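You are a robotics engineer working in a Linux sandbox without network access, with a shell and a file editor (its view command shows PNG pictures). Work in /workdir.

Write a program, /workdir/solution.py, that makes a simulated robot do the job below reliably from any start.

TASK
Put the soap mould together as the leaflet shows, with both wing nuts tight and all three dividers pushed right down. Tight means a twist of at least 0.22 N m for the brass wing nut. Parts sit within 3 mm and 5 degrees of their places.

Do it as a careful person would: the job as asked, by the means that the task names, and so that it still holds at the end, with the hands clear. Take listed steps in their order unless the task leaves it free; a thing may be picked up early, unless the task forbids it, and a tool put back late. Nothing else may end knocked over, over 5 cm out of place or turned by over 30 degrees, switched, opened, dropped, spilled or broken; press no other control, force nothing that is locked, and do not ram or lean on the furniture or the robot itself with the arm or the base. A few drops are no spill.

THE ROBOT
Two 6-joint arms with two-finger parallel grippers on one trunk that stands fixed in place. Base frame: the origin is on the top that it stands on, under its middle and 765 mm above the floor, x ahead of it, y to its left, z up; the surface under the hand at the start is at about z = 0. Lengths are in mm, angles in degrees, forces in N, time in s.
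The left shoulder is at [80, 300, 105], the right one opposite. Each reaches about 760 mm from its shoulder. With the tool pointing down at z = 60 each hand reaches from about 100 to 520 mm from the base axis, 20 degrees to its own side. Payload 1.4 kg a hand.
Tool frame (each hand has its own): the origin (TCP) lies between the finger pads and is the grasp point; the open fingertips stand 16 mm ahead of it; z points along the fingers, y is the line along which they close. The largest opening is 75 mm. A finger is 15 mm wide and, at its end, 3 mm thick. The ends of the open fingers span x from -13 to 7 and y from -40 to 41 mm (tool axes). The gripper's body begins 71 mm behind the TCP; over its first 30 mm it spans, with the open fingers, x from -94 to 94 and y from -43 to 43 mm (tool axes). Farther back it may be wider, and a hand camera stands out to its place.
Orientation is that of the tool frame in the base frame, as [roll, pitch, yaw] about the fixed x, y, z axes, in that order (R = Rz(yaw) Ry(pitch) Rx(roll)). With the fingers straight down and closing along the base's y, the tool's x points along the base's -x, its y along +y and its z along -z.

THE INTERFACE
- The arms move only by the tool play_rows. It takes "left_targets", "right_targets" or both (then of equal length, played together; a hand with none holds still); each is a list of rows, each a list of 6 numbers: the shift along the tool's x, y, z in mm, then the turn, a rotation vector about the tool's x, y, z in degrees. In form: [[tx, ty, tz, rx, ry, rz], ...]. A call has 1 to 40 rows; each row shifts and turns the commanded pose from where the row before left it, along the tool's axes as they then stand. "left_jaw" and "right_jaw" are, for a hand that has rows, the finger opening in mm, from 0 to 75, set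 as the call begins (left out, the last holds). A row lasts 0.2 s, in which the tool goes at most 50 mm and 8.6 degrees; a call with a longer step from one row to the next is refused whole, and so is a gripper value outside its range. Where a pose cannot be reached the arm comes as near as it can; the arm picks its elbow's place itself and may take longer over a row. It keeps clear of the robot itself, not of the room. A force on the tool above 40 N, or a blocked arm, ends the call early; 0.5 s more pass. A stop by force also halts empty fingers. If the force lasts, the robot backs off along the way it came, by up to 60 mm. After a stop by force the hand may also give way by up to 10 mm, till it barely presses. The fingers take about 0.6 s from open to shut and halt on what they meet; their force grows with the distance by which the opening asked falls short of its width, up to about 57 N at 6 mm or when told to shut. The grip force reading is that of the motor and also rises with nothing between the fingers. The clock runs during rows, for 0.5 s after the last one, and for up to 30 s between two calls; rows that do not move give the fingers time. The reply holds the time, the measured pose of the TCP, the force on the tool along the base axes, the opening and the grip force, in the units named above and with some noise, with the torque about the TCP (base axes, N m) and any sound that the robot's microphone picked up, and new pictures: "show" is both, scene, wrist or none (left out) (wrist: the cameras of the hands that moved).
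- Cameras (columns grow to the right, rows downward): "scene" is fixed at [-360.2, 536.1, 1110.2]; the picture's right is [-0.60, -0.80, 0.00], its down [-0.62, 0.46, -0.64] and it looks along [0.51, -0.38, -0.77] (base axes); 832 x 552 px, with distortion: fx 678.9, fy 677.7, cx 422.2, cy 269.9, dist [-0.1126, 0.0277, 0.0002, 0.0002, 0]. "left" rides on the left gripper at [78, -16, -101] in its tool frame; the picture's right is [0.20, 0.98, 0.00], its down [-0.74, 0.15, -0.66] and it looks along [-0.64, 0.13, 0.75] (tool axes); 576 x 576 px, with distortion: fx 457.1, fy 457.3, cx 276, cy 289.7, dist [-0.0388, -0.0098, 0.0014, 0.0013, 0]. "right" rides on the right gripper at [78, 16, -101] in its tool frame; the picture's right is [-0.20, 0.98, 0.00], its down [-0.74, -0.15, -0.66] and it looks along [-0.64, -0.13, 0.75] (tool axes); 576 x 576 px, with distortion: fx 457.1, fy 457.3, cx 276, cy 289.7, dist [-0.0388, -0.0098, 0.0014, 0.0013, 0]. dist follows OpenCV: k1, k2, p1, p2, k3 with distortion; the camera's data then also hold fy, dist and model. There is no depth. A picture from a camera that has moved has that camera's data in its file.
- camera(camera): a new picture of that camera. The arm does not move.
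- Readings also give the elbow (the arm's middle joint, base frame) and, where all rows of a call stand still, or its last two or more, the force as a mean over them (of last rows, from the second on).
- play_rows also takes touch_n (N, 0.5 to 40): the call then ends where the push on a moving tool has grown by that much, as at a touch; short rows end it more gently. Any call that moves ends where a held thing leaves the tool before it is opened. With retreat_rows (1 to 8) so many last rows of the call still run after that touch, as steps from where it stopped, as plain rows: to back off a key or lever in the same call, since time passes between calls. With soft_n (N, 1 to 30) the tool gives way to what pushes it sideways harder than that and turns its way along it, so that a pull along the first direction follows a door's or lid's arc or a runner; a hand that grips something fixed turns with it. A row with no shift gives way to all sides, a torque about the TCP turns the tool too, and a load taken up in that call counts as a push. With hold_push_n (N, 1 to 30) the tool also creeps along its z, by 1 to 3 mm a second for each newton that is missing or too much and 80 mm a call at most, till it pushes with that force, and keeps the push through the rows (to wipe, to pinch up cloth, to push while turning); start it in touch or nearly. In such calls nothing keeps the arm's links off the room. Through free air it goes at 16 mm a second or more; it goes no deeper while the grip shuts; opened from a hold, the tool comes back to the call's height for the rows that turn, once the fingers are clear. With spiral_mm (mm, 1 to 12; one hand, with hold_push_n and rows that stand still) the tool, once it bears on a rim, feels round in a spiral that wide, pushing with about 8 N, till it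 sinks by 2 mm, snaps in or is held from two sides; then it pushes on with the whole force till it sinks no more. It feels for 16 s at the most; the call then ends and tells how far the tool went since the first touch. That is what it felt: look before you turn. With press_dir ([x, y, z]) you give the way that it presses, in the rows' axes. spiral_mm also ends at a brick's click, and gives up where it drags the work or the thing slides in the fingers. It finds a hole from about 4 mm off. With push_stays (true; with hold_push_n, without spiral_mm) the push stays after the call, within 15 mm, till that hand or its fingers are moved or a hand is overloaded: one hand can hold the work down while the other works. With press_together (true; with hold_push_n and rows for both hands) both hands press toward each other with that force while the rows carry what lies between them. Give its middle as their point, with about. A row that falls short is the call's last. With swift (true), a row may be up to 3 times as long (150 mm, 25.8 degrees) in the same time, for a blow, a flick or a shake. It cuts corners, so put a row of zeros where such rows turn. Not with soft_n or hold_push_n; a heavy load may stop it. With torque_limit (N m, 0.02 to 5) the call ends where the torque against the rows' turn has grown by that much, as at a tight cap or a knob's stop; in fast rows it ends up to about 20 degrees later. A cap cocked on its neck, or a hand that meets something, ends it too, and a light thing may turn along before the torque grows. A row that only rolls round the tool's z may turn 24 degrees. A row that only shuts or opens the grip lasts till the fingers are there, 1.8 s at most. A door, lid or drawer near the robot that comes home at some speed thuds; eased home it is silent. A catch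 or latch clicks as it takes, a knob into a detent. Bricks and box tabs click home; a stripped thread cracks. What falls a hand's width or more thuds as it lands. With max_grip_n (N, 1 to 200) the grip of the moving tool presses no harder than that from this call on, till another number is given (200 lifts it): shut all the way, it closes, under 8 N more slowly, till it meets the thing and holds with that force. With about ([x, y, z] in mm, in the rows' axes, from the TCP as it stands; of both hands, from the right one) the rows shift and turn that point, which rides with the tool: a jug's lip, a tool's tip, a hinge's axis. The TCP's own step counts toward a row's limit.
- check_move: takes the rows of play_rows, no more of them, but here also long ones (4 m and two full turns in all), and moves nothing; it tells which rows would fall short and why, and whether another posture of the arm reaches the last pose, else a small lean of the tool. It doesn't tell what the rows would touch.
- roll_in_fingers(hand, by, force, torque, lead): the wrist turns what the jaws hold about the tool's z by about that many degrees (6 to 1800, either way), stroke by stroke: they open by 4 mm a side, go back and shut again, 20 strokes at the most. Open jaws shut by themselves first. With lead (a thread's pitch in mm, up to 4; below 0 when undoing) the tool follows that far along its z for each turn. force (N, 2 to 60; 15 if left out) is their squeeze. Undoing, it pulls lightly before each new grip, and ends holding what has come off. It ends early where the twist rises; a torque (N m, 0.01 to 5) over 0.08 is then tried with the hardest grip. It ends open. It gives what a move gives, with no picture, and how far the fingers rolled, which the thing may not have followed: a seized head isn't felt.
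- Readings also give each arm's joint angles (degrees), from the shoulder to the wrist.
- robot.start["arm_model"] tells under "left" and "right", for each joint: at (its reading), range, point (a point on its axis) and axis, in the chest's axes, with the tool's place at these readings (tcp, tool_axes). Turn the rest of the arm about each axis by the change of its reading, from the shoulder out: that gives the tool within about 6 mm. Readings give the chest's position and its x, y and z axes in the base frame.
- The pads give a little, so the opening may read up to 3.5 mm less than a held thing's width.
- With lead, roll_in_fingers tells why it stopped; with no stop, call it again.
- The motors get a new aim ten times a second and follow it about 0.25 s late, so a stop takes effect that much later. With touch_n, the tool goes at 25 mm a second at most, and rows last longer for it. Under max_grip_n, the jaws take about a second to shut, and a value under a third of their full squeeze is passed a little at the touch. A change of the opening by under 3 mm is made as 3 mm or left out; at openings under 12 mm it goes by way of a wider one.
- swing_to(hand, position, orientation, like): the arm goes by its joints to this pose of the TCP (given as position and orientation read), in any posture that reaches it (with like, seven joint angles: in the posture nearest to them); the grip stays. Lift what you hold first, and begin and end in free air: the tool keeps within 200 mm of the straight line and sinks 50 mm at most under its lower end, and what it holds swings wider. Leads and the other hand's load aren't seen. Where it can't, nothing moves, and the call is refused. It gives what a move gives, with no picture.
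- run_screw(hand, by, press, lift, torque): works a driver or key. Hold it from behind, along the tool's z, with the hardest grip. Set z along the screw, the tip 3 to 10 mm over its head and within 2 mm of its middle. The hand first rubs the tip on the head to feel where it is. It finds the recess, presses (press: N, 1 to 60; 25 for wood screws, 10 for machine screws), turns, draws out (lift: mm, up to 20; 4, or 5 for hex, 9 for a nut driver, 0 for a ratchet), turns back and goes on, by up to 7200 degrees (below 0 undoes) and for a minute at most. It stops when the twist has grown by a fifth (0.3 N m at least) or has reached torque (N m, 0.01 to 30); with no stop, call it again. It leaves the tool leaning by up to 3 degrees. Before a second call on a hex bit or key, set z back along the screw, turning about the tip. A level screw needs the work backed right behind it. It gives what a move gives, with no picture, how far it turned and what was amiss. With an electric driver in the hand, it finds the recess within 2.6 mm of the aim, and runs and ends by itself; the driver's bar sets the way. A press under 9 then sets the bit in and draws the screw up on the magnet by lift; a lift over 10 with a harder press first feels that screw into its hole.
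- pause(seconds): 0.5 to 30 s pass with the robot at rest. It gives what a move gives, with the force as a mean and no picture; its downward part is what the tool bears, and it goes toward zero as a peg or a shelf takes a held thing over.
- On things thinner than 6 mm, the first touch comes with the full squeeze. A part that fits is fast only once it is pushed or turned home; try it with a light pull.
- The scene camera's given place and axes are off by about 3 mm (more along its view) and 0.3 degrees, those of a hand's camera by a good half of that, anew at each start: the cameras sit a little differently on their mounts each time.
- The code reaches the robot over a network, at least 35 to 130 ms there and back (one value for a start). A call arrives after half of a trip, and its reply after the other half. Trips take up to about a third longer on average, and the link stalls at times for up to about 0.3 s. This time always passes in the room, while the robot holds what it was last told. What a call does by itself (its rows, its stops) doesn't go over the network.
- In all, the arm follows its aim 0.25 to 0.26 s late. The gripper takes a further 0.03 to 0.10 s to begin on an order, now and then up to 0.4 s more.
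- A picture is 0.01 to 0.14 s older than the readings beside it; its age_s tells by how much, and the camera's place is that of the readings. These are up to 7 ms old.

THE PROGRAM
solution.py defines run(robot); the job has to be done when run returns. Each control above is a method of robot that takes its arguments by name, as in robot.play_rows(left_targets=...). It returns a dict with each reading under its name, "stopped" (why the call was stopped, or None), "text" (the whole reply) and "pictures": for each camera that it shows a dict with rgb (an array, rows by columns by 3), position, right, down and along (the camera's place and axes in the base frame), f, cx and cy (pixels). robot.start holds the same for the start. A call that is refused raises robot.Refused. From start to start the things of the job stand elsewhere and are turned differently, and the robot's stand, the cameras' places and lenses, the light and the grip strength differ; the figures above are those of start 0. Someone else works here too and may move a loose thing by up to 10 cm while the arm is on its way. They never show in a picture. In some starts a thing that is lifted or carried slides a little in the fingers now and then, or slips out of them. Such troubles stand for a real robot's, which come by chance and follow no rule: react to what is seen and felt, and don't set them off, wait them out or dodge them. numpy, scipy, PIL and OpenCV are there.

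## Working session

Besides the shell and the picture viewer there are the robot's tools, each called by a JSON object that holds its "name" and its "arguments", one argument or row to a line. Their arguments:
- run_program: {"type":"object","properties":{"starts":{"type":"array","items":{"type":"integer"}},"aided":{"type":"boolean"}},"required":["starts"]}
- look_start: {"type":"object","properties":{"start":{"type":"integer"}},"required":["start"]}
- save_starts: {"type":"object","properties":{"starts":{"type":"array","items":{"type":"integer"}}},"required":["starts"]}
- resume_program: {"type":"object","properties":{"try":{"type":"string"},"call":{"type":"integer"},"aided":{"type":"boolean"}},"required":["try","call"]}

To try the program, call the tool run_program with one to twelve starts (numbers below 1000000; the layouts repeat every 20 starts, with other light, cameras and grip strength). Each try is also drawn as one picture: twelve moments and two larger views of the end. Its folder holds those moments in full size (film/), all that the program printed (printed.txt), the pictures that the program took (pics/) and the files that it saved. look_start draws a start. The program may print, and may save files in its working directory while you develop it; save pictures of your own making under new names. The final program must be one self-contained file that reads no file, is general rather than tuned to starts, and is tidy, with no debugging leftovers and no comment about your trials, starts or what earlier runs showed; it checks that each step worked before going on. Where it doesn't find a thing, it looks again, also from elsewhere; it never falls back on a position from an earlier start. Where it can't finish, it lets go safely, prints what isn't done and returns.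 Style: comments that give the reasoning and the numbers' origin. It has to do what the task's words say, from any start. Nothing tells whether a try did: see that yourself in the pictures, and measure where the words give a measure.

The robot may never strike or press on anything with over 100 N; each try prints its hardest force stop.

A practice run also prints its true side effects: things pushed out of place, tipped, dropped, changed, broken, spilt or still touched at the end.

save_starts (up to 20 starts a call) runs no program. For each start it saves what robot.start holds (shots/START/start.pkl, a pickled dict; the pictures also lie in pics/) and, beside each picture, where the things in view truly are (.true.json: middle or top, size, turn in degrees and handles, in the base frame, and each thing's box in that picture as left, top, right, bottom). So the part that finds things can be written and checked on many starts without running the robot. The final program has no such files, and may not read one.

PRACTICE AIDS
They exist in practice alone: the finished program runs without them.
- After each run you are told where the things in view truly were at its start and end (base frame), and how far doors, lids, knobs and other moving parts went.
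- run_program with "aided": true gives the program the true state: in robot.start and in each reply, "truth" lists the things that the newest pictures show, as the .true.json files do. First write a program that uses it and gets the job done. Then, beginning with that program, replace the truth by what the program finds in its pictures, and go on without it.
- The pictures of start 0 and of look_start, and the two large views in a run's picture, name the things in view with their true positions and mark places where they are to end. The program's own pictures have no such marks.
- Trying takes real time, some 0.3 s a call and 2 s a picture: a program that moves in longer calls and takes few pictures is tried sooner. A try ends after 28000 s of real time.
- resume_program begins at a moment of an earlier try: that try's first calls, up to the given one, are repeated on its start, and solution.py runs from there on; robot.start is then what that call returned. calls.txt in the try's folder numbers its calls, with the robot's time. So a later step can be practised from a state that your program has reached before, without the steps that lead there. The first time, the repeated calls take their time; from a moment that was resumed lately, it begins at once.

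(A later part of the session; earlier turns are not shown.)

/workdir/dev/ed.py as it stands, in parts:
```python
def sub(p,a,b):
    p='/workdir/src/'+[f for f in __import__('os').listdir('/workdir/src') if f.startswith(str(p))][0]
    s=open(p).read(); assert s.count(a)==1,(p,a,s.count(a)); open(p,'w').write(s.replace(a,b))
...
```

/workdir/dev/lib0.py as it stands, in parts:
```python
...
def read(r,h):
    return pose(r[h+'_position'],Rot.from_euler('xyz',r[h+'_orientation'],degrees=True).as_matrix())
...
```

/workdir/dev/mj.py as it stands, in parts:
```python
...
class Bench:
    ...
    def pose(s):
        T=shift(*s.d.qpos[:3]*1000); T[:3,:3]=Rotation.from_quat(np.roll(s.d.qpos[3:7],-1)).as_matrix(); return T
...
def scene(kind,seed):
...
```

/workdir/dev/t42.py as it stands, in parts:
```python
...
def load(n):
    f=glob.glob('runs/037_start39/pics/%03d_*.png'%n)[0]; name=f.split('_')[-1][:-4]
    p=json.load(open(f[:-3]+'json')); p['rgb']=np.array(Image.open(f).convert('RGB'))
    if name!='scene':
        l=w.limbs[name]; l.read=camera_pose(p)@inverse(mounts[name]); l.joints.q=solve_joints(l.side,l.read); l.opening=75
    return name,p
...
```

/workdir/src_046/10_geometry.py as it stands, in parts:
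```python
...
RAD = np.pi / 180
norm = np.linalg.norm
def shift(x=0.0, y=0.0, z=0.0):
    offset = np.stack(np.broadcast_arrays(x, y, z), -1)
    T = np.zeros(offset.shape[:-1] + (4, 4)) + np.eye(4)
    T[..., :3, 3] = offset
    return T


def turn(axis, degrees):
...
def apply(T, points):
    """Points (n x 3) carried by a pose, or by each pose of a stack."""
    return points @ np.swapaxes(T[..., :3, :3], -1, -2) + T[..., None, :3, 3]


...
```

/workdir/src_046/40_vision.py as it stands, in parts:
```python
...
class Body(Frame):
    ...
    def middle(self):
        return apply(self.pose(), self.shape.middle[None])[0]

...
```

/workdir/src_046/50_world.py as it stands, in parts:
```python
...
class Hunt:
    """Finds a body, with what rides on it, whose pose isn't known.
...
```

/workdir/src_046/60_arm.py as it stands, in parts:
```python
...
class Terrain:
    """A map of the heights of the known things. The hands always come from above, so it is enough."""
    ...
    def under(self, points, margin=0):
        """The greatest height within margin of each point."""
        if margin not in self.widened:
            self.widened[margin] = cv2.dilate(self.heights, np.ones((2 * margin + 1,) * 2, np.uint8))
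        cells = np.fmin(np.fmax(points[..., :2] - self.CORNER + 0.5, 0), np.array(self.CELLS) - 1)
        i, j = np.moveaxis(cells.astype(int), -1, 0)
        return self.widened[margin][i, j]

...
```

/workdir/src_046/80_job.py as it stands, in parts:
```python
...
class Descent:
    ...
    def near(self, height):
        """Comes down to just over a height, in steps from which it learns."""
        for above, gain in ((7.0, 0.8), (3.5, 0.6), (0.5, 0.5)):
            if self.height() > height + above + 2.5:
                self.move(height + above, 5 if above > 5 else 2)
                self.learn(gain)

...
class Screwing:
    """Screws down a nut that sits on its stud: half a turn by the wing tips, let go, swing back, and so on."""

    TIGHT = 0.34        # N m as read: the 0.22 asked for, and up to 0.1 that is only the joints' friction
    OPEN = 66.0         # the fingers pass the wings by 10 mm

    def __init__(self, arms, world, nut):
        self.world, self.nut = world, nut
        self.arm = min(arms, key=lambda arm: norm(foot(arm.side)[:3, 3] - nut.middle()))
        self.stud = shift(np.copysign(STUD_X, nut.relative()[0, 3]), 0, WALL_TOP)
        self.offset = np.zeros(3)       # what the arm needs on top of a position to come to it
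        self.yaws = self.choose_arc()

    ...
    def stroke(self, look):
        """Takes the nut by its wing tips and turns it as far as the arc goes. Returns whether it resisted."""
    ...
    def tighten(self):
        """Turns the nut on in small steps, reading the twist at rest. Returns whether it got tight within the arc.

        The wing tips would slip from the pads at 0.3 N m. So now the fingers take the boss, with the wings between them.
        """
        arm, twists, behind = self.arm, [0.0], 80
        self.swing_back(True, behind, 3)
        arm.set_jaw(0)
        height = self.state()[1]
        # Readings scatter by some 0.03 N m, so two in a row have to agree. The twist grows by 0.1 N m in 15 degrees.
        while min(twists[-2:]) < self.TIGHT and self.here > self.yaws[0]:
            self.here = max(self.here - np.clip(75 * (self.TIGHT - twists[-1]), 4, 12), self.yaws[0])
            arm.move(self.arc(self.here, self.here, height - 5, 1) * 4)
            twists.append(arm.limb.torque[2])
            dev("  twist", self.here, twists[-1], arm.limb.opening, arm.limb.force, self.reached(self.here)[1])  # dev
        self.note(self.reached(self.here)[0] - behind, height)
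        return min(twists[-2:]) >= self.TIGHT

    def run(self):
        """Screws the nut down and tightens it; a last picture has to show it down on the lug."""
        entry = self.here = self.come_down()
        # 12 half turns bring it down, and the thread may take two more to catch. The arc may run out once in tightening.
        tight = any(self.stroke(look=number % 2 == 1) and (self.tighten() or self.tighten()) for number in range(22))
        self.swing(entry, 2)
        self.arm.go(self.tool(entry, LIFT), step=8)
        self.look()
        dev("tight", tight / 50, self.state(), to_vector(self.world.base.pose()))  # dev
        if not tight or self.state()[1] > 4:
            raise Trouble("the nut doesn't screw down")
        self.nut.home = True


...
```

View /workdir/v/a.png

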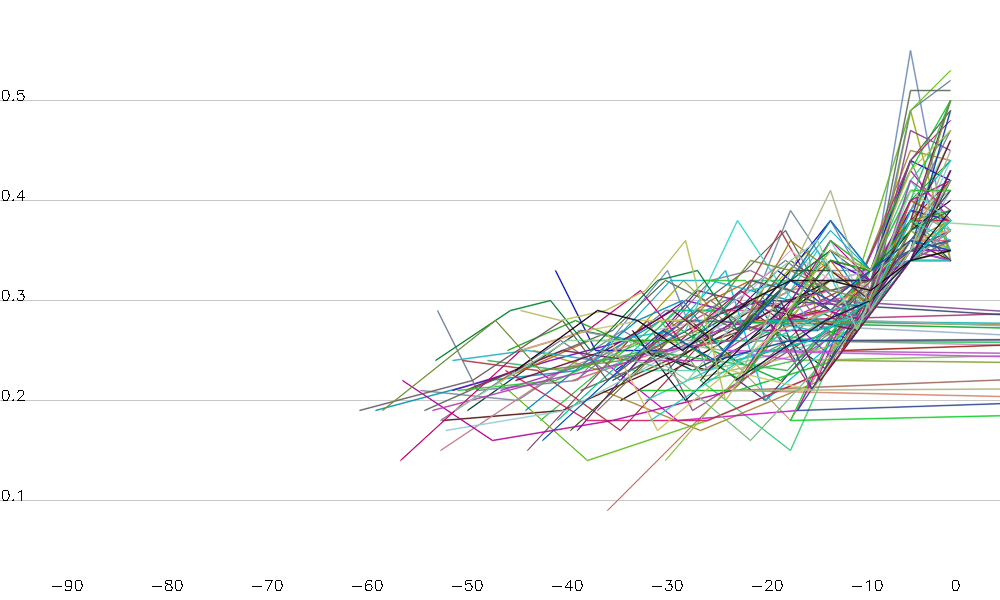

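```bash
cd /workdir && ls runs/033_start18 runs/032_start18; tail -c 3000 runs/033_start18/printed.txt; grep -n "def experiment" -A40 runs/033_start18/solution.py | head -60
```

```text
runs/032_start18:
calls.txt
film
film.png
pics
printed.txt
solution.py

runs/033_start18:
calls.txt
film
film.png
pics
printed.txt
solution.py
[49.3, 25.3, 0.0, 78.5, 74.9, 90.3, -19.5] [299.7, -45.6, 102.7]
dry [(93, 0.0), (85, 0.02), (77, 0.02), (69, 0.04), (61, 0.0), (53, 0.04), (45, 0.04), (37, 0.04), (29, 0.0), (21, 0.02), (13, 0.0), (5, 0.03), (-3, 0.01), (-11, 0.03), (-19, 0.06), (-27, 0.05)]
58.0 0.29 [-2.5, -4.3, 0.2] 20.8 6.5 []  161.0 [(-95.0, [309.0, 77.0])]
53.2 0.27 [4.0, 3.8, 2.8] 21.0 7.1 []  157.0 [(-95.0, [309.0, 77.0])]
48.2 0.33 [2.8, 2.2, 2.6] 21.0 8.3 []  152.0 [(-95.0, [309.0, 77.0])]
43.6 0.35 [3.6, 3.7, 2.8] 21.4 9.9 []  149.0 [(-95.0, [309.0, 77.0])]
39.1 0.4 [3.1, 2.0, 2.5] 21.6 11.3 []  145.0 [(-95.0, [309.0, 77.0])]
34.4 0.48 [-1.7, -3.5, -0.3] 21.8 11.8 []  140.0 [(-95.0, [309.0, 77.0])]
29.4 0.48 [-2.6, -3.8, 0.4] 21.8 13.0 []  136.0 [(-95.0, [309.0, 77.0])]
24.8 0.56 [0.8, 0.3, 3.1] 22.3 13.8 []  132.0 [(-95.0, [309.0, 77.0])]
19.8 0.53 [-2.3, -3.2, -0.2] 22.3 14.9 []  127.0 [(-95.0, [309.0, 77.0])]
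15.0 0.58 [-2.1, -3.3, 0.3] 22.5 15.6 []  122.0 [(-95.0, [309.0, 77.0])]
10.1 0.62 [1.4, 1.8, 4.9] 22.9 16.5 []  118.0 [(-95.0, [309.0, 77.0])]
5.1 0.59 [-3.2, -2.9, 0.8] 22.3 18.9 []  113.0 [(-95.0, [309.0, 77.0])]
0.6 0.67 [3.1, 3.0, 6.1] 22.3 18.6 []  109.0 [(-95.0, [309.0, 77.0])]
-4.1 0.82 [-4.5, -4.3, -0.5] 22.5 19.5 []  105.0 [(-95.0, [309.0, 77.0])]
-9.0 0.75 [0.4, 0.0, 5.0] 22.5 20.6 []  100.0 [(-95.0, [309.0, 77.0])]
-13.9 0.76 [1.3, 2.5, 5.6] 22.7 21.3 []  96.0 [(-95.0, [309.0, 77.0])]
-18.5 0.79 [-1.4, -2.7, 3.2] 22.9 22.2 []  92.0 [(-95.0, [309.0, 77.0])]
-23.4 0.88 [-1.1, -1.7, 4.2] 22.9 22.8 []  87.0 [(-95.0, [309.0, 77.0])]
-28.1 0.96 [-2.6, -3.5, 3.9] 23.1 23.2 []  83.0 [(-95.0, [309.0, 77.0])]
-32.9 0.94 [-4.4, -4.3, 2.0] 23.1 24.3 []  79.0 [(-95.0, [309.0, 77.0])]
-37.5 0.96 [-1.3, -1.5, 4.7] 23.1 24.7 []  74.0 [(-95.0, [309.0, 77.0])]
-42.4 1.01 [2.1, 0.9, 7.2] 23.1 24.3 []  70.0 [(-95.0, [309.0, 77.0])]
```

```bash
cd /workdir && python3 - <<'EOF'
exec(open('dev/ed.py').read())
sub(80,'''    TIGHT = 0.34        # N m as read: the 0.22 asked for, and up to 0.1 that is only the joints' friction
''','''    TIGHT = 0.44        # N m as read: twice what is asked, for the joints' friction and the noise may each add 0.1
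''')
sub(80,'''        # Readings scatter by some 0.03 N m, so two''','''        # Readings scatter by some 0.04 N m, so two''')
sub(80,'''The arc may run out once in tightening.
        tight = any(self.stroke(look=number % 2 == 1) and (self.tighten() or self.tighten()) for number in range(22))''','''The arc may run out in tightening.
        tight = any(self.stroke(look=number % 2 == 1) and any(self.tighten() for _ in range(3)) for number in range(22))''')
EOF
sed -n 1,150p src/40_vision.py; sed -n 246,330p src/40_vision.py
```

```text
# ----------------------------------------------------------------------------
# Pictures
# ----------------------------------------------------------------------------

BINS = 12                       # edge directions told apart, 15 degrees each


def camera_pose(picture):
    T = shift(*picture["position"])
    axes = np.array([picture[k] for k in ("right", "down", "along")]).T
    T[:3, :3] = Rotation.from_matrix(axes).as_matrix()
    return T


def bin_of(tangents):
    """The direction bin of the normal to these directions in a picture."""
    return np.rint(np.arctan2(tangents[..., 0], -tangents[..., 1]) * BINS / np.pi).astype(int) % BINS


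class Lens:
    """A camera without its distortion, and what the robot hides from it."""

    def __init__(self, picture, scale=1.0):
        self.size = np.rint(np.array(picture["rgb"].shape[1::-1]) * scale).astype(int)
        self.focal = np.array([picture["f"], picture.get("fy", picture["f"])]) * scale
        self.centre = (np.array([picture["cx"], picture["cy"]]) + 0.5) * scale - 0.5
        self.blocked = np.full(self.size[::-1], np.inf, np.float32)

    def project(self, points):
        return points[..., :2] / np.maximum(points[..., 2:], 1.0) * self.focal + self.centre

    def cells(self, pixels):
        u, v = np.moveaxis(np.clip(pixels + 0.5, 0, self.size - 1).astype(int), -1, 0)
        return v, u

    def block(self, pieces, balls=()):
        """Marks what lies behind these pieces and balls (camera axes) as hidden, and the rim too."""
        shapes = [(p[:, 2].mean(), cv2.convexHull(self.project(p).clip(-3000, 3000).astype(np.int32)))
                  for p in pieces if p[:, 2].max() > 15 and p[:, 2].min() > -25]
        for centre, radius in balls:
            if centre[2] > radius + 20:
                ring = circle(*centre, radius * norm(centre) / centre[2], 12)
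                shapes.append((centre[2], self.project(ring).clip(-3000, 3000).astype(np.int32)))
        self.blocked[:] = np.inf
        for depth, outline in sorted(shapes, key=lambda s: -s[0]):
            cv2.fillConvexPoly(self.blocked, outline, max(float(depth) - 25, 0.0))
        self.blocked[[0, -1]] = self.blocked[:, [0, -1]] = 0
        self.blocked = cv2.erode(self.blocked, np.ones((9, 9), np.uint8))

    def shows(self, pixels, depths):
        return (depths > 20) & (depths < self.blocked[self.cells(pixels)])


class View(Lens):
    """A picture with its edges, arranged to give the nearest one of any direction at once."""

    def __init__(self, picture, camera, scale=1.0):
        super().__init__(picture, scale)
        self.picture, self.camera = picture, camera
        K = np.array([[picture["f"], 0, picture["cx"]], [0, picture.get("fy", picture["f"]), picture["cy"]], [0, 0, 1]])
        rgb = cv2.undistort(np.ascontiguousarray(picture["rgb"]), K, np.array(picture.get("dist", np.zeros(5)), float))
        self.rgb = cv2.resize(rgb, tuple(map(int, self.size)), interpolation=cv2.INTER_AREA)
        self.smooth = cv2.GaussianBlur(self.rgb.astype(np.float32), (0, 0), 0.8)
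        self.colours = None
        self.find_edges()

    def find_edges(self):
        gx, gy = (cv2.Sobel(self.smooth, cv2.CV_32F, i, 1 - i) / 8 for i in (1, 0))
        xx, xy, yy = ((a * b).sum(2) for a, b in ((gx, gx), (gx, gy), (gy, gy)))
        angle = 0.5 * np.arctan2(cv2.GaussianBlur(2 * xy, (0, 0), 1.2), cv2.GaussianBlur(xx - yy, (0, 0), 1.2))
        c, s = np.cos(angle), np.sin(angle)
        slope = np.sqrt(np.maximum(xx * c * c + 2 * xy * c * s + yy * s * s, 0))
        v, u = np.indices(slope.shape, np.float32)
        before, after = (cv2.remap(slope, u + k * c, v + k * s, cv2.INTER_LINEAR) for k in (-1, 1))
        # The flattest quarter of the picture tells how grainy this camera is.
        floor = max(2.0, 2.5 * np.percentile(slope, 25))
        ridge = (slope > floor) & (slope >= before) & (slope > after)
        peak, before, after = slope[ridge], before[ridge], after[ridge]
        fine = 0.5 * (after - before) / (2 * peak - before - after)
        # Entry 0 stands for "no edge at all".
        self.edges = np.vstack([[-1e4, -1e4], np.c_[u[ridge] + fine * c[ridge], v[ridge] + fine * s[ridge]]]).astype(np.float32)
        self.strength = np.r_[0, peak ** 2 / (peak ** 2 + (2 * floor) ** 2)].astype(np.float32)
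        rows, columns = np.nonzero(ridge)
        self.nearest = np.zeros((BINS,) + slope.shape, np.int32)
        for k in range(BINS):
            chosen = np.flatnonzero(np.abs(np.sin(angle[ridge] - k * np.pi / BINS)) < np.sin(15 * RAD))
            if len(chosen):
                free = np.ones(slope.shape, np.uint8)
                free[rows[chosen], columns[chosen]] = 0
                labels = cv2.distanceTransformWithLabels(free, cv2.DIST_L2, 3, labelType=cv2.DIST_LABEL_PIXEL)[1]
                self.nearest[k] = chosen[labels - 1] + 1

    def match(self, pixels, bins):
        """For each pixel the way to the nearest edge of its direction, and that edge's strength."""
        found = self.nearest[(bins,) + self.cells(pixels)]
        return self.edges[found] - pixels, self.strength[found]

    def classes(self):
        """For each of COLOURS a map: above 0 where the picture has that colour, else -0.5."""
        if self.colours is None:
            # Ratios don't depend on shade; their ranges leave room for a camera's colour cast.
            r, g, b = np.moveaxis(np.log(self.smooth + 4), -1, 0)
            red, yellow = r - g, g - b
            found = np.array([(red > 0.1) & (yellow > 0.15),
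                              (red < 0.15) & (red > -0.3) & (yellow > -0.02) & (yellow < 0.4) & (g < np.log(165)),
                              (red < -0.12) & (yellow < 0.02),
                              (np.abs(red) < 0.16) & (np.abs(yellow) < 0.16) & (g > np.log(120)),
                              (yellow > 0.45) & (yellow > red + 0.33)])
            # The table is wood too, so that colour proves little.
            self.colours = np.where(found, np.float32([0.1, 0.5, 0.5, 0.5, 0.5])[:, None, None], np.float32(-0.5))
        return self.colours

    def colour_match(self, points, colours):
        """How well points (camera axes) have their materials' colours; 0 where they are hidden."""
        pixels = self.project(points)
        return self.shows(pixels, points[..., 2]) * self.classes()[(colours,) + self.cells(pixels)]


# ----------------------------------------------------------------------------
# The estimate. The arms' readings are off by degrees and the fits are tight to
# half a millimetre, so everything is measured from pictures: one Kalman filter
# holds small corrections to a tree of frames (arms, cameras, things), and each
# picture corrects all of them by the edges that it shows.
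# ----------------------------------------------------------------------------

class Estimate:
    """The filter's state."""

    SIZE = 176      # room for 42 entries for each arm, and 6 for the scene camera, the fingers and each of 13 things

    def __init__(self):
        self.mean = np.zeros(self.SIZE)
        self.spread = np.zeros((self.SIZE, self.SIZE))      # the covariance
        self.used = 0

    def allot(self, count):
        self.used += count
        return slice(self.used - count, self.used)

    def forget(self, slots, keep=0.0):
        self.mean[slots] *= keep
        self.spread[slots] *= keep
        self.spread[:, slots] *= keep


def sigmas(across, up, tilt, yaw):
    return np.array([across, across, up, tilt, tilt, yaw], float)




class Screen:
    """Bodies as things that hide others from a camera."""

    def __init__(self, camera, bodies):
        poses = [inverse(camera) @ b.pose() for b in bodies]
        self.items = [(b.shape, inverse(T), apply(T, b.shape.middle[None])[0]) for b, T in zip(bodies, poses)]

    def visible(self, points):
        """The numbers of those points (camera axes) that no body hides."""
        keep, rays = np.arange(len(points)), unit(points)
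        for shape, back, middle in self.items:
            near = np.flatnonzero(middle @ middle - (rays[keep] @ middle) ** 2 < shape.radius ** 2)
            if len(near):
                keep = np.delete(keep, near[shape.hides(back[:3, 3], apply(back, points[keep[near]]))])
        return keep


def skin_in_sight(camera, bodies, screens):
    """The bodies' surface points that no screen hides (camera axes), and their colours."""
    points = np.vstack([apply(inverse(camera) @ b.pose(), b.shape.skin) for b in bodies])
    keep = Screen(camera, screens).visible(points)
    return points[keep], np.concatenate([b.shape.colours for b in bodies])[keep]


class Contour:
    """The edge points of some bodies that a camera should see, about 4 pixels apart."""

    def __init__(self, lens, camera, bodies, screens, anywhere=False):
        parts = [(np.zeros((0, 3)), np.zeros((0, 2)), np.zeros(0, int), np.zeros(0, int))]
        for number, body in enumerate(bodies):
            shape, T = body.shape, inverse(camera) @ body.pose()
            i = shape.facing(inverse(T)[:3, 3])
            points = apply(T, shape.points[i])
            pixels = lens.project(points)
            tangents = lens.project(apply(T, shape.points[i] + shape.tangents[i])) - pixels
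            stride = np.rint(4 / np.maximum(norm(tangents, axis=1) * shape.spacing[i], 0.1)).clip(1)
            keep = (anywhere | lens.shows(pixels, points[:, 2])) & (i % stride == 0)
            parts.append((points[keep], unit(tangents[keep]), shape.edge[i[keep]], np.full(keep.sum(), number)))
        parts = [np.concatenate(p) for p in zip(*parts)]
        keep = Screen(camera, screens).visible(parts[0])
        self.points, tangents, edges, self.owner = (p[keep] for p in parts)
        self.pixels, self.depths = lens.project(self.points), self.points[:, 2]
        self.normals, self.bins = tangents[:, ::-1] * (-1, 1), bin_of(tangents)
        # Points on one edge share their errors, so a long edge counts less than its length.
        _, edges, counts = np.unique(edges * len(bodies) + self.owner, return_inverse=True, return_counts=True)
        self.weights = (counts[edges] + 4.0) ** -0.5

    def rates(self, lens, camera, bodies):
        """n x 2 x SIZE: how the points' pixels move with each entry of the estimate."""
        x, y, z = self.points.T
        o = np.zeros_like(z)
        along = np.array([[1 / z, o, -x / z ** 2], [o, 1 / z, -y / z ** 2]]).transpose(2, 0, 1) * lens.focal[:, None]
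        rates = np.concatenate([along, np.cross(self.points[:, None], along) * RAD], 2)
        out = np.zeros((len(z), 2, Estimate.SIZE))
        into_camera, own = adjoint(inverse(camera.pose())), camera.motion()
        for number in np.unique(self.owner):
            mine = self.owner == number
            out[mine] = rates[mine] @ (into_camera @ (bodies[number].motion() - own))
        return out


SHARP = 1.2         # pixels: how far a right model's edges lie from the picture's
CHANCE = 0.25       # how well a wrong pose matches on average, on this grainy table


def agreement(gaps, strength, width=SHARP):
    """From 0 to 1: how well a picture bears out each edge point."""
    return strength * np.exp(-0.5 * (gaps ** 2).sum(-1) / width ** 2)


class Fit:
    """Fits the estimate to one picture. It works in z, the change counted in standard deviations."""

    def __init__(self, estimate, view, bodies, screens, spread=None):
        self.estimate, self.view, self.bodies, self.screens = estimate, view, list(bodies), screens
        values, vectors = np.linalg.eigh(estimate.spread if spread is None else spread)
        self.root = (vectors * np.sqrt(values.clip(0)))[:, values > 1e-9]
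        self.prior, self.z = estimate.mean.copy(), np.zeros(self.root.shape[1])
        self.random = np.random.default_rng(0)
        self.move(0)

    def move(self, step):
        self.z = self.z + step
```

```bash
cd /workdir && sed -n 1,101p src/10_geometry.py; cat src/00_head.py; for s in 115 117 121 82 86; do echo == $s; grep -n "DROP\|found\|lost" runs/045_start$s/log.txt | cut -c1-110 | head -12; ls runs/045_start$s | grep state | tr '\n' ' '; echo; done
```

```text
import collections
import contextlib
import functools
import itertools
import re

import cv2
import numpy as np
from scipy.spatial import ConvexHull
from scipy.spatial.transform import Rotation


# ----------------------------------------------------------------------------
# Poses. Lengths are in mm, angles in degrees; a pose is a 4 x 4 matrix, and
# the helpers take stacks of them too.
# ----------------------------------------------------------------------------

X, Y, Z = 0, 1, 2
RAD = np.pi / 180
norm = np.linalg.norm


def shift(x=0.0, y=0.0, z=0.0):
    offset = np.stack(np.broadcast_arrays(x, y, z), -1)
    T = np.zeros(offset.shape[:-1] + (4, 4)) + np.eye(4)
    T[..., :3, 3] = offset
    return T


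def turn(axis, degrees):
    a = np.radians(degrees)
    i, j = (axis + 1) % 3, (axis + 2) % 3
    T = np.zeros(np.shape(a) + (4, 4)) + np.eye(4)
    T[..., i, i] = T[..., j, j] = np.cos(a)
    T[..., j, i] = np.sin(a)
    T[..., i, j] = -np.sin(a)
    return T


def inverse(T):
    out = np.array(T)
    out[..., :3, :3] = np.swapaxes(T[..., :3, :3], -1, -2)
    out[..., :3, 3:] = -out[..., :3, :3] @ T[..., :3, 3:]
    return out


def apply(T, points):
    """Points (n x 3) carried by a pose, or by each pose of a stack."""
    return points @ np.swapaxes(T[..., :3, :3], -1, -2) + T[..., None, :3, 3]


def to_pose(vector):
    """The pose for a shift and a rotation vector, as in a row of play_rows."""
    v = np.asarray(vector, float)
    T = shift(v[..., 0], v[..., 1], v[..., 2])
    R = Rotation.from_rotvec(v[..., 3:].reshape(-1, 3) * RAD).as_matrix()
    T[..., :3, :3] = R.reshape(v.shape[:-1] + (3, 3))
    return T


def to_vector(T):
    r = Rotation.from_matrix(T[..., :3, :3].reshape(-1, 3, 3)).as_rotvec() / RAD
    return np.concatenate([T[..., :3, 3], r.reshape(T.shape[:-2] + (3,))], -1)


def between(A, B, fractions):
    """Poses on the straight way from A to B."""
    return A @ to_pose(np.multiply.outer(fractions, to_vector(inverse(A) @ B)))


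def apart(A, B):
    """Distance and angle between two poses."""
    v = to_vector(inverse(A) @ B)
    return norm(v[..., :3], axis=-1), norm(v[..., 3:], axis=-1)


def adjoint(T):
    """Turns a small motion in the axes of T into the same motion in the outer axes."""
    R = T[:3, :3]
    A = np.zeros((6, 6))
    A[:3, :3] = A[3:, 3:] = R
    A[:3, 3:] = np.cross(T[:3, 3], R.T).T * RAD
    return A


def unit(v):
    return v / np.maximum(norm(v, axis=-1, keepdims=True), 1e-9)


def grid(*axes):
    """All combinations of the given values, one array for each argument."""
    return [a.ravel() for a in np.meshgrid(*axes, indexing="ij")]


def yaw_of(T):
    return np.degrees(np.arctan2(T[..., 1, 0], T[..., 0, 0]))


def tilt_of(T):
    return np.degrees(np.arccos(np.clip(T[..., 2, 2], -1, 1)))

"""Puts the soap mould together in the leaflet's order: sides, ends, wing nuts, long divider, short dividers.

The fits are far tighter than the arms' readings are true. So the program keeps a model of
both arms and of every thing (World) and corrects it by the edges in each picture. Each carry
is planned from that model (Plan), and each step is checked by a picture, by the fingers'
opening or by the wrist's torque. After any Trouble, the Job looks again and plans afresh.
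"""

== 115
22:36 35s found nut [217.7 -196.4 17.2] 89.17
28:46 51s found nut [198.3 -92.0 17.1] 91.34
79:137 148s TROUBLE the DROP end 5 13
87:146 168s found end [333.4 -92.1 14.9] 42.48
237:392 569s found nut [201.6 -98.8 16.5] 89.68
249:413 599s found nut [201.8 -98.2 15.9] 89.11
360:607 928s TROUBLE the DROP short 12 18
444:817 1398s TROUBLE the short is lost
531:1033 1906s TROUBLE the short is lost
state_1033_short_stuck.pkl state_104_hover.pkl state_114_side.pkl state_138_end_stuck.pkl state_170_hover.pkl state_183_end.pkl state_211_end.pkl state_23_survey.pkl state_240_hover.pkl state_259_end.pkl state_282_hover.pkl state_292_nut.pkl state_362_nut.pkl state_375_nut_stuck.pkl state_403_nut_stuck.pkl state_444_nut.pkl state_453_hover.pkl state_463_nut.pkl state_533_nut.pkl state_555_hover.pkl state_567_long.pkl state_586_long.pkl state_608_short_stuck.pkl state_69_hover.pkl state_79_side.pkl state_817_short_stuck.pkl 
== 117
22:35 34s found nut [246.2 -234.1 16.6] 90.51
28:45 48s found nut [204.6 -165.5 17.0] 90.78
78:129 150s TROUBLE the DROP end 11 15
86:140 169s found end [307.3 -83.2 48.1] 0.14
118:199 260s TROUBLE the DROP nut 5 9
126:210 273s found nut [337.7 -266.5 15.8] 117.15
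301:534 869s TROUBLE the DROP short 12 19
386:736 1326s TROUBLE the short is lost
472:951 1813s TROUBLE the short is lost
state_106_side.pkl state_130_end_stuck.pkl state_140_end.pkl state_168_hover.pkl state_178_end.pkl state_200_nut_stuck.pkl state_242_nut.pkl state_256_hover.pkl state_25_survey.pkl state_265_nut.pkl state_329_nut.pkl state_357_nut.pkl state_368_hover.pkl state_378_nut.pkl state_450_nut.pkl state_474_hover.pkl state_488_long.pkl state_514_long.pkl state_535_short_stuck.pkl state_64_hover.pkl state_736_short_stuck.pkl state_74_side.pkl state_951_short_stuck.pkl state_96_hover.pkl 
== 121
22:35 36s found nut [230.0 -177.7 17.0] 89.94
30:52 56s found nut [220.9 -267.8 17.1] 91.26
38:69 74s TROUBLE the DROP side 11 27
81:163 474s found side [159.9 -10.4 19.1] 110.36
142:307 1055s found side [380.8 -88.0 9.1] 89.15
213:485 1688s found side [412.4 -90.1 3.4] 83.25
244:554 1945s found side [189.7 -83.5 7.8] 87.93
state_167_side_stuck.pkl state_24_survey.pkl state_316_side_stuck.pkl state_331_side_stuck.pkl state_485_side_stuck.pkl state_558_side_stuck.pkl state_70_side_stuck.pkl 
== 82
22:38 36s found nut [240.4 -159.4 19.0] 0.68
28:51 48s found nut [214.4 -256.8 16.7] 90.17
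75:142 146s TROUBLE the DROP end 10 16
92:177 228s found side [255.1 52.4 46.7] 6.22
115:236 356s found side [267.9 58.3 50.3] 0.13
223:531 1021s found end [307.6 -59.3 81.8] 72.74
240:573 1089s found end [114.8 -85.1 9.7] 53.92
state_1013_long.pkl state_108_hover.pkl state_117_side.pkl state_143_end_stuck.pkl state_25_survey.pkl state_531_end.pkl state_559_side_stuck.pkl state_592_hover.pkl state_602_side.pkl state_629_hover.pkl state_642_end.pkl state_676_end.pkl state_703_hover.pkl state_722_end.pkl state_73_hover.pkl state_748_hover.pkl state_757_nut.pkl state_81_side.pkl state_821_nut.pkl state_855_nut.pkl state_866_hover.pkl state_876_nut.pkl state_948_nut.pkl state_969_hover.pkl state_983_long.pkl 
== 86
22:37 40s found nut [199.0 -197.5 16.9] 91.56
28:49 56s found nut [146.4 -111.7 15.1] 116.53
77:138 151s TROUBLE the DROP end 10 15
170:307 480s TROUBLE the base is lost
245:471 800s TROUBLE the base is lost
319:626 1109s TROUBLE the base is lost
392:781 1421s TROUBLE the base is lost
469:953 1756s TROUBLE the base is lost
state_103_hover.pkl state_113_side.pkl state_139_end_stuck.pkl state_25_survey.pkl state_307_end_stuck.pkl state_471_end_stuck.pkl state_626_end_stuck.pkl state_69_hover.pkl state_781_end_stuck.pkl state_78_side.pkl state_953_end_stuck.pkl 
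```

```bash
cd /workdir && cat > dev/askew.py <<'EOF'
from scipy.ndimage import minimum_filter
def lodgings(self, near, tol=0.0):
    shape, offsets = self.body.shape, np.arange(-108, 109, 6)
    centre, half = shape.skin.mean(0), shape.corners[:, 0].max()
    points = np.vstack([shape.points[::3], shape.skin[::2]]) - centre
    reach = int(norm(points, axis=1).max()) + 1
    span = np.arange(offsets[0] - reach, offsets[-1] + reach + 1)
    ground = Terrain(self.others).under(near[:2] + np.stack(np.meshgrid(span, span, indexing="ij"), -1), 2)
    ground = np.lib.stride_tricks.sliding_window_view(ground, (np.ptp(offsets) + 1,) * 2)[..., ::6, ::6]
    pitches = np.arange(-6, 7) * min(12 / half / RAD, 15)
    for yaw in np.arange(0, 360 if self.body.kind == "end" else 180, 8 / shape.radius / RAD):
        turns = turn(Z, yaw) @ turn(Y, pitches)[:, None] @ turn(X, np.arange(0, 360, 15.0))
        x, y, z = np.moveaxis(apply(turns, points), -1, 0)
        i, j = (np.rint(a).astype(int) + reach for a in (x, y))
        heights = np.array([(ground[a, b] - np.float32(c)[..., None, None]).max(1) for a, b, c in zip(i, j, z)])
        p, r, u, v = np.nonzero(heights <= tol + minimum_filter(heights, (3, 3, 1, 1), mode=("nearest", "wrap", "nearest", "nearest")))
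        yield shift(near[0] + offsets[u], near[1] + offsets[v], heights[p, r, u, v]) @ turns[p, r] @ shift(*-centre)
Hunt.lodgings=lodgings
EOF
cat > dev/t65.py <<'EOF'
exec(open('/workdir/dev/mj.py').read()); exec(open('/workdir/dev/askew.py').read())
kind=sys.argv[1]
for s in eval(sys.argv[2]):
    w,arms,part,n,b,r=scene(kind,s); T=part.pose(); pitch=np.degrees(np.arcsin(T[2,0])); roll=np.degrees(np.arctan2(T[2,1],T[2,2]))
    if abs(pitch)<7: continue
    h=Hunt(w,part); C=part.shape.corners[::3]; out=[]
    goals=[apply(T,C)]+[apply(T@turn(Z,180),C)]*(kind!='end')
    for tol in (0,1.):
        t=time.time(); best=[]; N=0
        for P in h.lodgings(part.middle()+r.normal(0,20,3),tol):
            N+=len(P); P=P[norm(P[:,:3,3]-T[:3,3],axis=1)<30]
            for g in goals: best+=list(np.sqrt((norm(apply(P,C)-g,axis=-1)**2).mean(1)))
        out.append('N %dk best %.1f %.0fs'%(N/1000,min(best+[99]),time.time()-t))
    print(kind,s,part.middle().round(),'pitch %.0f roll %.0f'%(pitch,roll),*out,sep=' | ',flush=True)
EOF
(timeout 280 python3 dev/t65.py end "range(40)" > /tmp/a1.txt 2>&1 &); timeout 280 python3 dev/t65.py short "range(40)"; cat /tmp/a1.txt
```

```text
short | 1 | [271. 113.  81.] | pitch 9 roll -98 | N 791k best 6.3 3s | N 1132k best 6.3 3s
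short | 5 | [ 302. -118.  105.] | pitch -28 roll 78 | N 800k best 5.7 3s | N 1107k best 3.6 3s
short | 8 | [303. -17.  89.] | pitch -15 roll 90 | N 713k best 4.0 3s | N 1050k best 5.8 3s
short | 12 | [289.  70.  89.] | pitch 15 roll -90 | N 712k best 2.9 3s | N 1093k best 2.7 3s
short | 13 | [254.  36. 103.] | pitch 37 roll 77 | N 803k best 6.0 3s | N 1063k best 5.7 3s
short | 14 | [ 275. -180.   19.] | pitch 12 roll 90 | N 916k best 4.5 3s | N 1175k best 4.3 3s
short | 15 | [296.  72.  90.] | pitch -22 roll -88 | N 722k best 8.3 3s | N 1161k best 6.2 3s
short | 18 | [306. -10.  99.] | pitch -28 roll -99 | N 794k best 5.7 3s | N 1098k best 4.7 2s
short | 19 | [303.  57. 113.] | pitch -42 roll -20 | N 708k best 13.7 3s | N 1125k best 4.8 3s
short | 21 | [313. -31. 100.] | pitch 31 roll -112 | N 769k best 5.3 2s | N 1080k best 5.4 3s
short | 28 | [317.  36.  86.] | pitch -12 roll -94 | N 730k best 5.0 3s | N 1129k best 4.1 3s
short | 31 | [ 334. -311.   23.] | pitch -22 roll 98 | N 926k best 5.6 3s | N 1203k best 6.3 3s
short | 32 | [343. -87.  37.] | pitch -7 roll -24 | N 832k best 9.7 3s | N 1098k best 7.1 3s
short | 34 | [318. 155.  85.] | pitch -11 roll -95 | N 760k best 7.3 3s | N 1050k best 6.1 3s
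short | 37 | [ 177. -116.   13.] | pitch -10 roll -85 | N 981k best 4.4 3s | N 1273k best 5.1 3s
end | 2 | [308. 148.  61.] | pitch 38 roll 90 | N 782k best 6.1 13s | N 1299k best 3.7 13s
end | 5 | [ 423. -172.   32.] | pitch -10 roll -90 | N 798k best 5.0 14s | N 1353k best 4.3 14s
end | 6 | [ 304. -114.   20.] | pitch -8 roll 56 | N 894k best 8.2 14s | N 1409k best 3.9 15s
```

```bash
cd /workdir && pkill -f t65.py; for s in "115 361" "117 302" "121 39" "82 76" "86 78"; do set -- $s; echo == $1; tail -n +$2 runs/045_start$1/log.txt | grep "find?" | head -14 | cut -c1-95; done; python3 - <<'EOF'
import pickle
for s,c,name in ((115,700,'short'),(117,600,'short'),(121,130,'side'),(82,300,' end'),(86,146,' end')):
    R=[r for n,nm,k,r in pickle.load(open(f'/workdir/runs/045_start{s}/replies.pkl','rb')) if n<=c and r.get('truth')]
    seen={}
    for r in R[-25:]:
        for t in r['truth']:
            if name in t['name']: seen[tuple(t['centre'])]=(t.get('yaw'),t.get('tilt'))
    print(s,seen)
EOF
```

```text
== 115
613 933s   find? short [376.9 -6.9 20.0] [472.9 -31.1 30.5] 30.11 -1 [0.9 0.2 -0.2 -0.9 -1.7]
617 943s   find? short [376.9 -6.9 20.0] [485.2 -8.8 57.7] 3.21 -1 [-0.2 -1.9 -2.8 -3.8 -5.9]
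621 954s   find? short [376.9 -6.9 20.0] [449.6 -6.0 34.8] 1.96 0 [2.3 2.2 1.7 1.5 1.5]
625 962s   find? short [449.6 -6.0 34.8] [479.7 19.1 33.2] 155.31 1 [18.2 16.2 14.1 14.0 10.6]
631 975s   find? short [479.7 19.1 33.2] [481.2 18.0 35.6] 155.64 0 [5.3 -1.9 -3.4 -3.7 -4.2]
635 985s   find? short [449.6 -6.0 34.8] [482.4 18.1 35.9] 155.73 -1 [1.6 -6.8 -7.5 -8.8 -8.9]
642 999s   find? short [430.0 0.0 20.0] [451.6 -56.5 33.1] 28.14 1 [14.5 12.5 11.7 9.8 8.2]
648 1011s   find? short [451.6 -56.5 33.1] [477.1 -5.9 57.7] 11.39 -2 [-2.1 -2.5 -2.8 -6.0 -6.3
657 1025s   find? short [280.0 0.0 20.0] [285.8 53.9 54.2] 0.79 0 [-0.2 -0.2 -1.9 -2.3 -2.4]
661 1035s   find? short [430.0 -150.0 20.0] [544.4 -216.2 17.7] 121.66 -1 [-2.6 -3.0 -5.5 -5.7 
668 1046s   find? short [430.0 150.0 20.0] [538.8 101.2 97.7] 93.38 1 [4.9 3.5 3.5 2.2 1.9]
675 1060s   find? short [538.8 101.2 97.7] [641.0 112.5 258.8] 89.98 0 [0.0 -0.3 -0.5 -0.5 -1.0
682 1076s   find? short [376.9 -6.9 20.0] [436.5 -1.9 33.5] 12.69 1 [14.9 10.9 7.2 5.8 2.5]
688 1089s   find? short [436.5 -1.9 33.5] [435.1 -2.3 35.0] 167.35 0 [10.5 8.6 6.6 6.4 6.3]
== 117
540 875s   find? short [386.3 -40.1 20.0] [435.0 -59.3 35.7] 21.19 1 [12.5 3.3 2.2 2.1 1.2]
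546 887s   find? short [435.0 -59.3 35.7] [436.0 -27.4 35.1] 17.86 -2 [4.4 -4.5 -4.9 -5.8 -6.4]
550 898s   find? short [386.3 -40.1 20.0] [380.6 61.4 34.1] 1.55 0 [-4.2 -7.5 -11.6 -12.6 -12.8
554 911s   find? short [386.3 -40.1 20.0] [290.4 43.7 49.6] 151.44 0 [-0.2 -0.5 -0.6 -0.7 -0.7]
558 920s   find? short [290.4 43.7 49.6] [302.0 -16.5 52.8] 4.17 0 [0.5 0.0 -0.1 -0.9 -1.1]
562 930s   find? short [290.4 43.7 49.6] [300.2 -17.2 54.7] 8.27 -1 [-5.2 -5.8 -6.9 -9.6 -9.8]
566 939s   find? short [430.0 0.0 20.0] [450.5 -54.0 31.7] 5.98 1 [13.2 12.4 11.2 10.6 10.4]
572 952s   find? short [450.5 -54.0 31.7] [481.2 39.6 45.4] 59.11 0 [-5.4 -6.0 -6.0 -6.7 -7.4]
579 966s   find? short [280.0 0.0 20.0] [250.0 -120.0 2.0] 90.00 0 [0.0 0.0 0.0 0.0 -0.3]
586 981s   find? short [430.0 -150.0 20.0] [420.6 -27.6 23.6] 108.83 1 [13.0 10.8 10.0 9.8 5.8]
590 993s   find? short [420.6 -27.6 23.6] [458.5 -53.9 32.3] 1.40 0 [10.6 10.1 9.7 7.5 3.9]
595 1004s   find? short [280.0 -150.0 20.0] [217.6 -233.6 42.2] 11.00 0 [-0.3 -1.3 -2.3 -2.5 -2
599 1013s   find? short [386.3 -40.1 20.0] [436.3 -57.4 34.0] 19.58 1 [12.5 12.4 4.1 3.8 2.6]
603 1025s   find? short [436.3 -57.4 34.0] [438.8 -19.4 34.7] 8.23 0 [0.0 -0.0 -3.5 -3.8 -4.1]
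== 121
75 79s   find? side [412.7 224.6 20.0] [407.2 182.2 16.2] 109.54 -1 [10.7 10.4 9.8 4.8 3.4]
79 102s   find? side [412.7 224.6 20.0] [420.1 187.6 19.6] 88.98 -2 [10.7 7.1 7.0 5.9 5.6]
89 125s   find? side [412.7 224.6 20.0] [443.4 123.7 25.1] 50.06 -1 [1.2 0.8 0.3 -0.4 -1.1]
93 144s   find? side [443.4 123.7 25.1] [423.0 191.8 15.2] 99.02 1 [25.7 24.8 21.0 20.2 19.7]
96 165s   find? side [423.0 191.8 15.2] [422.6 191.6 16.3] 98.23 0 [0.0 -1.1 -1.7 -3.1 -3.2]
100 185s   find? side [443.4 123.7 25.1] [411.1 187.2 11.3] 87.26 -1 [5.3 4.6 4.4 2.3 0.9]
104 204s   find? side [430.0 150.0 20.0] [400.9 190.3 18.3] 70.87 1 [18.7 14.9 14.7 14.1 11.6]
107 224s   find? side [400.9 190.3 18.3] [477.9 130.3 6.2] 87.66 0 [-1.6 -2.7 -4.1 -4.2 -4.4]
111 244s   find? side [430.0 300.0 20.0] [375.1 194.0 14.4] 70.13 -1 [5.4 5.2 3.8 2.0 1.4]
115 262s   find? side [280.0 150.0 20.0] [256.0 202.6 31.1] 177.19 1 [4.0 3.0 2.8 -1.0 -6.0]
119 281s   find? side [256.0 202.6 31.1] [224.9 186.4 1.8] 88.12 0 [-6.2 -7.8 -8.7 -11.8 -13.6]
123 300s   find? side [280.0 300.0 20.0] [345.0 211.2 25.4] 135.53 -1 [1.0 -0.7 -1.2 -2.0 -2.2]
127 318s   find? side [412.7 224.6 20.0] [405.3 182.3 25.9] 39.82 -1 [13.1 7.7 7.6 7.5 7.4]
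131 340s   find? side [412.7 224.6 20.0] [411.0 182.9 17.5] 104.90 -2 [10.8 10.2 9.8 9.7 8.4]
== 82
148 151s   find? end [322.9 -46.0 20.0] [306.2 -42.1 38.8] 95.97 1 [10.9 9.7 5.6 5.4 5.0]
151 165s   find? end [306.2 -42.1 38.8] [241.8 -10.0 46.9] 173.20 -2 [0.7 0.7 -0.3 -3.6 -4.8]
155 180s   find? end [322.9 -46.0 20.0] [300.2 -67.2 53.7] 66.86 -1 [17.6 6.1 4.6 -4.8 -5.6]
174 207s   find? side [258.0 52.8 20.0] [254.3 63.9 51.4] 173.33 1 [12.8 12.6 12.5 11.8 6.6]
177 228s   find? side [254.3 63.9 51.4] [255.2 52.5 46.4] 6.26 2 [35.0 32.5 31.4 30.8 30.2]
195 259s   find? end [322.9 -46.0 20.0] [311.6 -60.5 45.8] 1.90 0 [0.8 0.7 0.2 -0.0 -0.4]
199 272s   find? end [311.6 -60.5 45.8] [307.6 -60.2 48.6] 81.69 -1 [19.4 16.8 16.8 12.9 12.8]
203 286s   find? end [311.6 -60.5 45.8] [307.8 -57.6 52.0] 78.03 -2 [5.9 5.4 4.8 3.7 1.9]
217 311s   find? end [280.0 0.0 20.0] [315.6 -67.9 48.6] 78.97 -1 [21.2 16.3 14.5 12.7 5.0]
232 337s   find? side [266.7 53.3 20.0] [268.1 57.8 50.8] 1.39 1 [21.1 17.5 17.2 13.8 13.2]
236 356s   find? side [268.1 57.8 50.8] [268.1 58.2 50.4] 0.29 2 [54.6 53.8 53.7 40.8 40.7]
251 383s   find? end [280.0 -150.0 20.0] [272.4 -63.3 43.9] 91.66 -1 [4.2 0.5 -1.5 -1.6 -5.5]
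265 403s   find? end [430.0 0.0 20.0] [368.6 -111.0 36.6] 5.16 -1 [4.4 -3.8 -4.2 -5.1 -5.1]
272 420s   find? end [430.0 -150.0 20.0] [383.1 -54.2 50.0] 4.73 -1 [-2.6 -2.6 -3.0 -6.3 -7.1]
== 86
144 155s   find? end [254.0 -33.5 20.0] [270.7 -21.9 54.3] 116.26 -1 [5.4 3.2 2.4 2.1 0.6]
148 171s   find? end [254.0 -33.5 20.0] [273.8 -22.4 54.2] 67.39 -2 [8.8 1.2 1.1 -0.4 -2.3]
163 199s   find? base [246.0 84.8 20.0] [306.5 37.5 45.4] 0.08 -1 [6.6 2.9 1.8 1.3 -0.2]
167 209s   find? base [246.0 84.8 20.0] [294.5 28.2 46.7] 0.68 -2 [14.8 14.0 6.5 -1.5 -2.0]
174 219s   find? base [246.0 84.8 20.0] [292.5 29.6 45.2] 0.07 -1 [9.5 9.4 9.3 8.9 8.7]
178 227s   find? base [292.5 29.6 45.2] [293.1 28.0 45.2] 0.20 -1 [10.0 6.1 5.3 4.3 -10.7]
182 238s   find? base [292.5 29.6 45.2] [296.8 31.5 45.2] 0.34 -2 [14.6 13.5 12.0 10.7 10.1]
186 246s   find? base [280.0 150.0 20.0] [294.5 26.6 45.4] 0.07 -1 [7.8 7.3 6.4 -15.9 -16.3]
190 253s   find? base [280.0 0.0 20.0] [320.1 51.1 45.7] 0.59 -1 [6.0 4.5 1.6 -1.5 -1.7]
194 261s   find? base [130.0 150.0 20.0] [212.1 125.1 45.7] 0.65 -1 [0.8 -1.0 -1.4 -7.9 -15.3]
198 267s   find? base [130.0 0.0 20.0] [171.3 -57.5 45.4] 0.04 -1 [-2.9 -4.3 -8.5 -8.9 -9.1]
202 274s   find? base [246.0 84.8 20.0] [295.5 31.8 45.4] 0.26 -1 [6.0 4.4 4.2 -0.9 -1.2]
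206 284s   find? base [246.0 84.8 20.0] [289.5 26.0 45.7] 0.17 -2 [-2.3 -3.8 -3.9 -5.1 -7.6]
210 293s   find? base [246.0 84.8 20.0] [293.8 27.4 46.6] 0.58 -1 [14.4 13.9 13.2 -24.0 -24.4]
115 {(233.0, -262.0, 42.0): (-5.0, 0), (451.0, -16.0, 53.0): (173.0, 145)}
117 {(300.0, -336.0, 42.0): (6.0, 0), (425.0, -45.0, 44.0): (6.0, 90)}
121 {(410.0, 185.0, 53.0): (-69.0, 98), (356.0, 328.0, 38.0): (-1.0, 0)}
82 {(373.0, -152.0, 36.0): (-87.0, 0), (307.0, -57.0, 81.0): (-107.0, 61)}
86 {(319.0, -135.0, 36.0): (-88.0, 0), (322.0, -205.0, 36.0): (-88.0, 0), (321.0, -205.0, 36.0): (-89.0, 0), (323.0, -204.0, 73.0): (-89.0, 0), (259.0, -34.0, 181.0): (-82.0, 12), (265.0, -35.0, 92.0): (-83.0, 18), (273.0, -35.0, 90.0): (-83.0, 19), (286.0, -32.0, 87.0): (-83.0, 16)}
```

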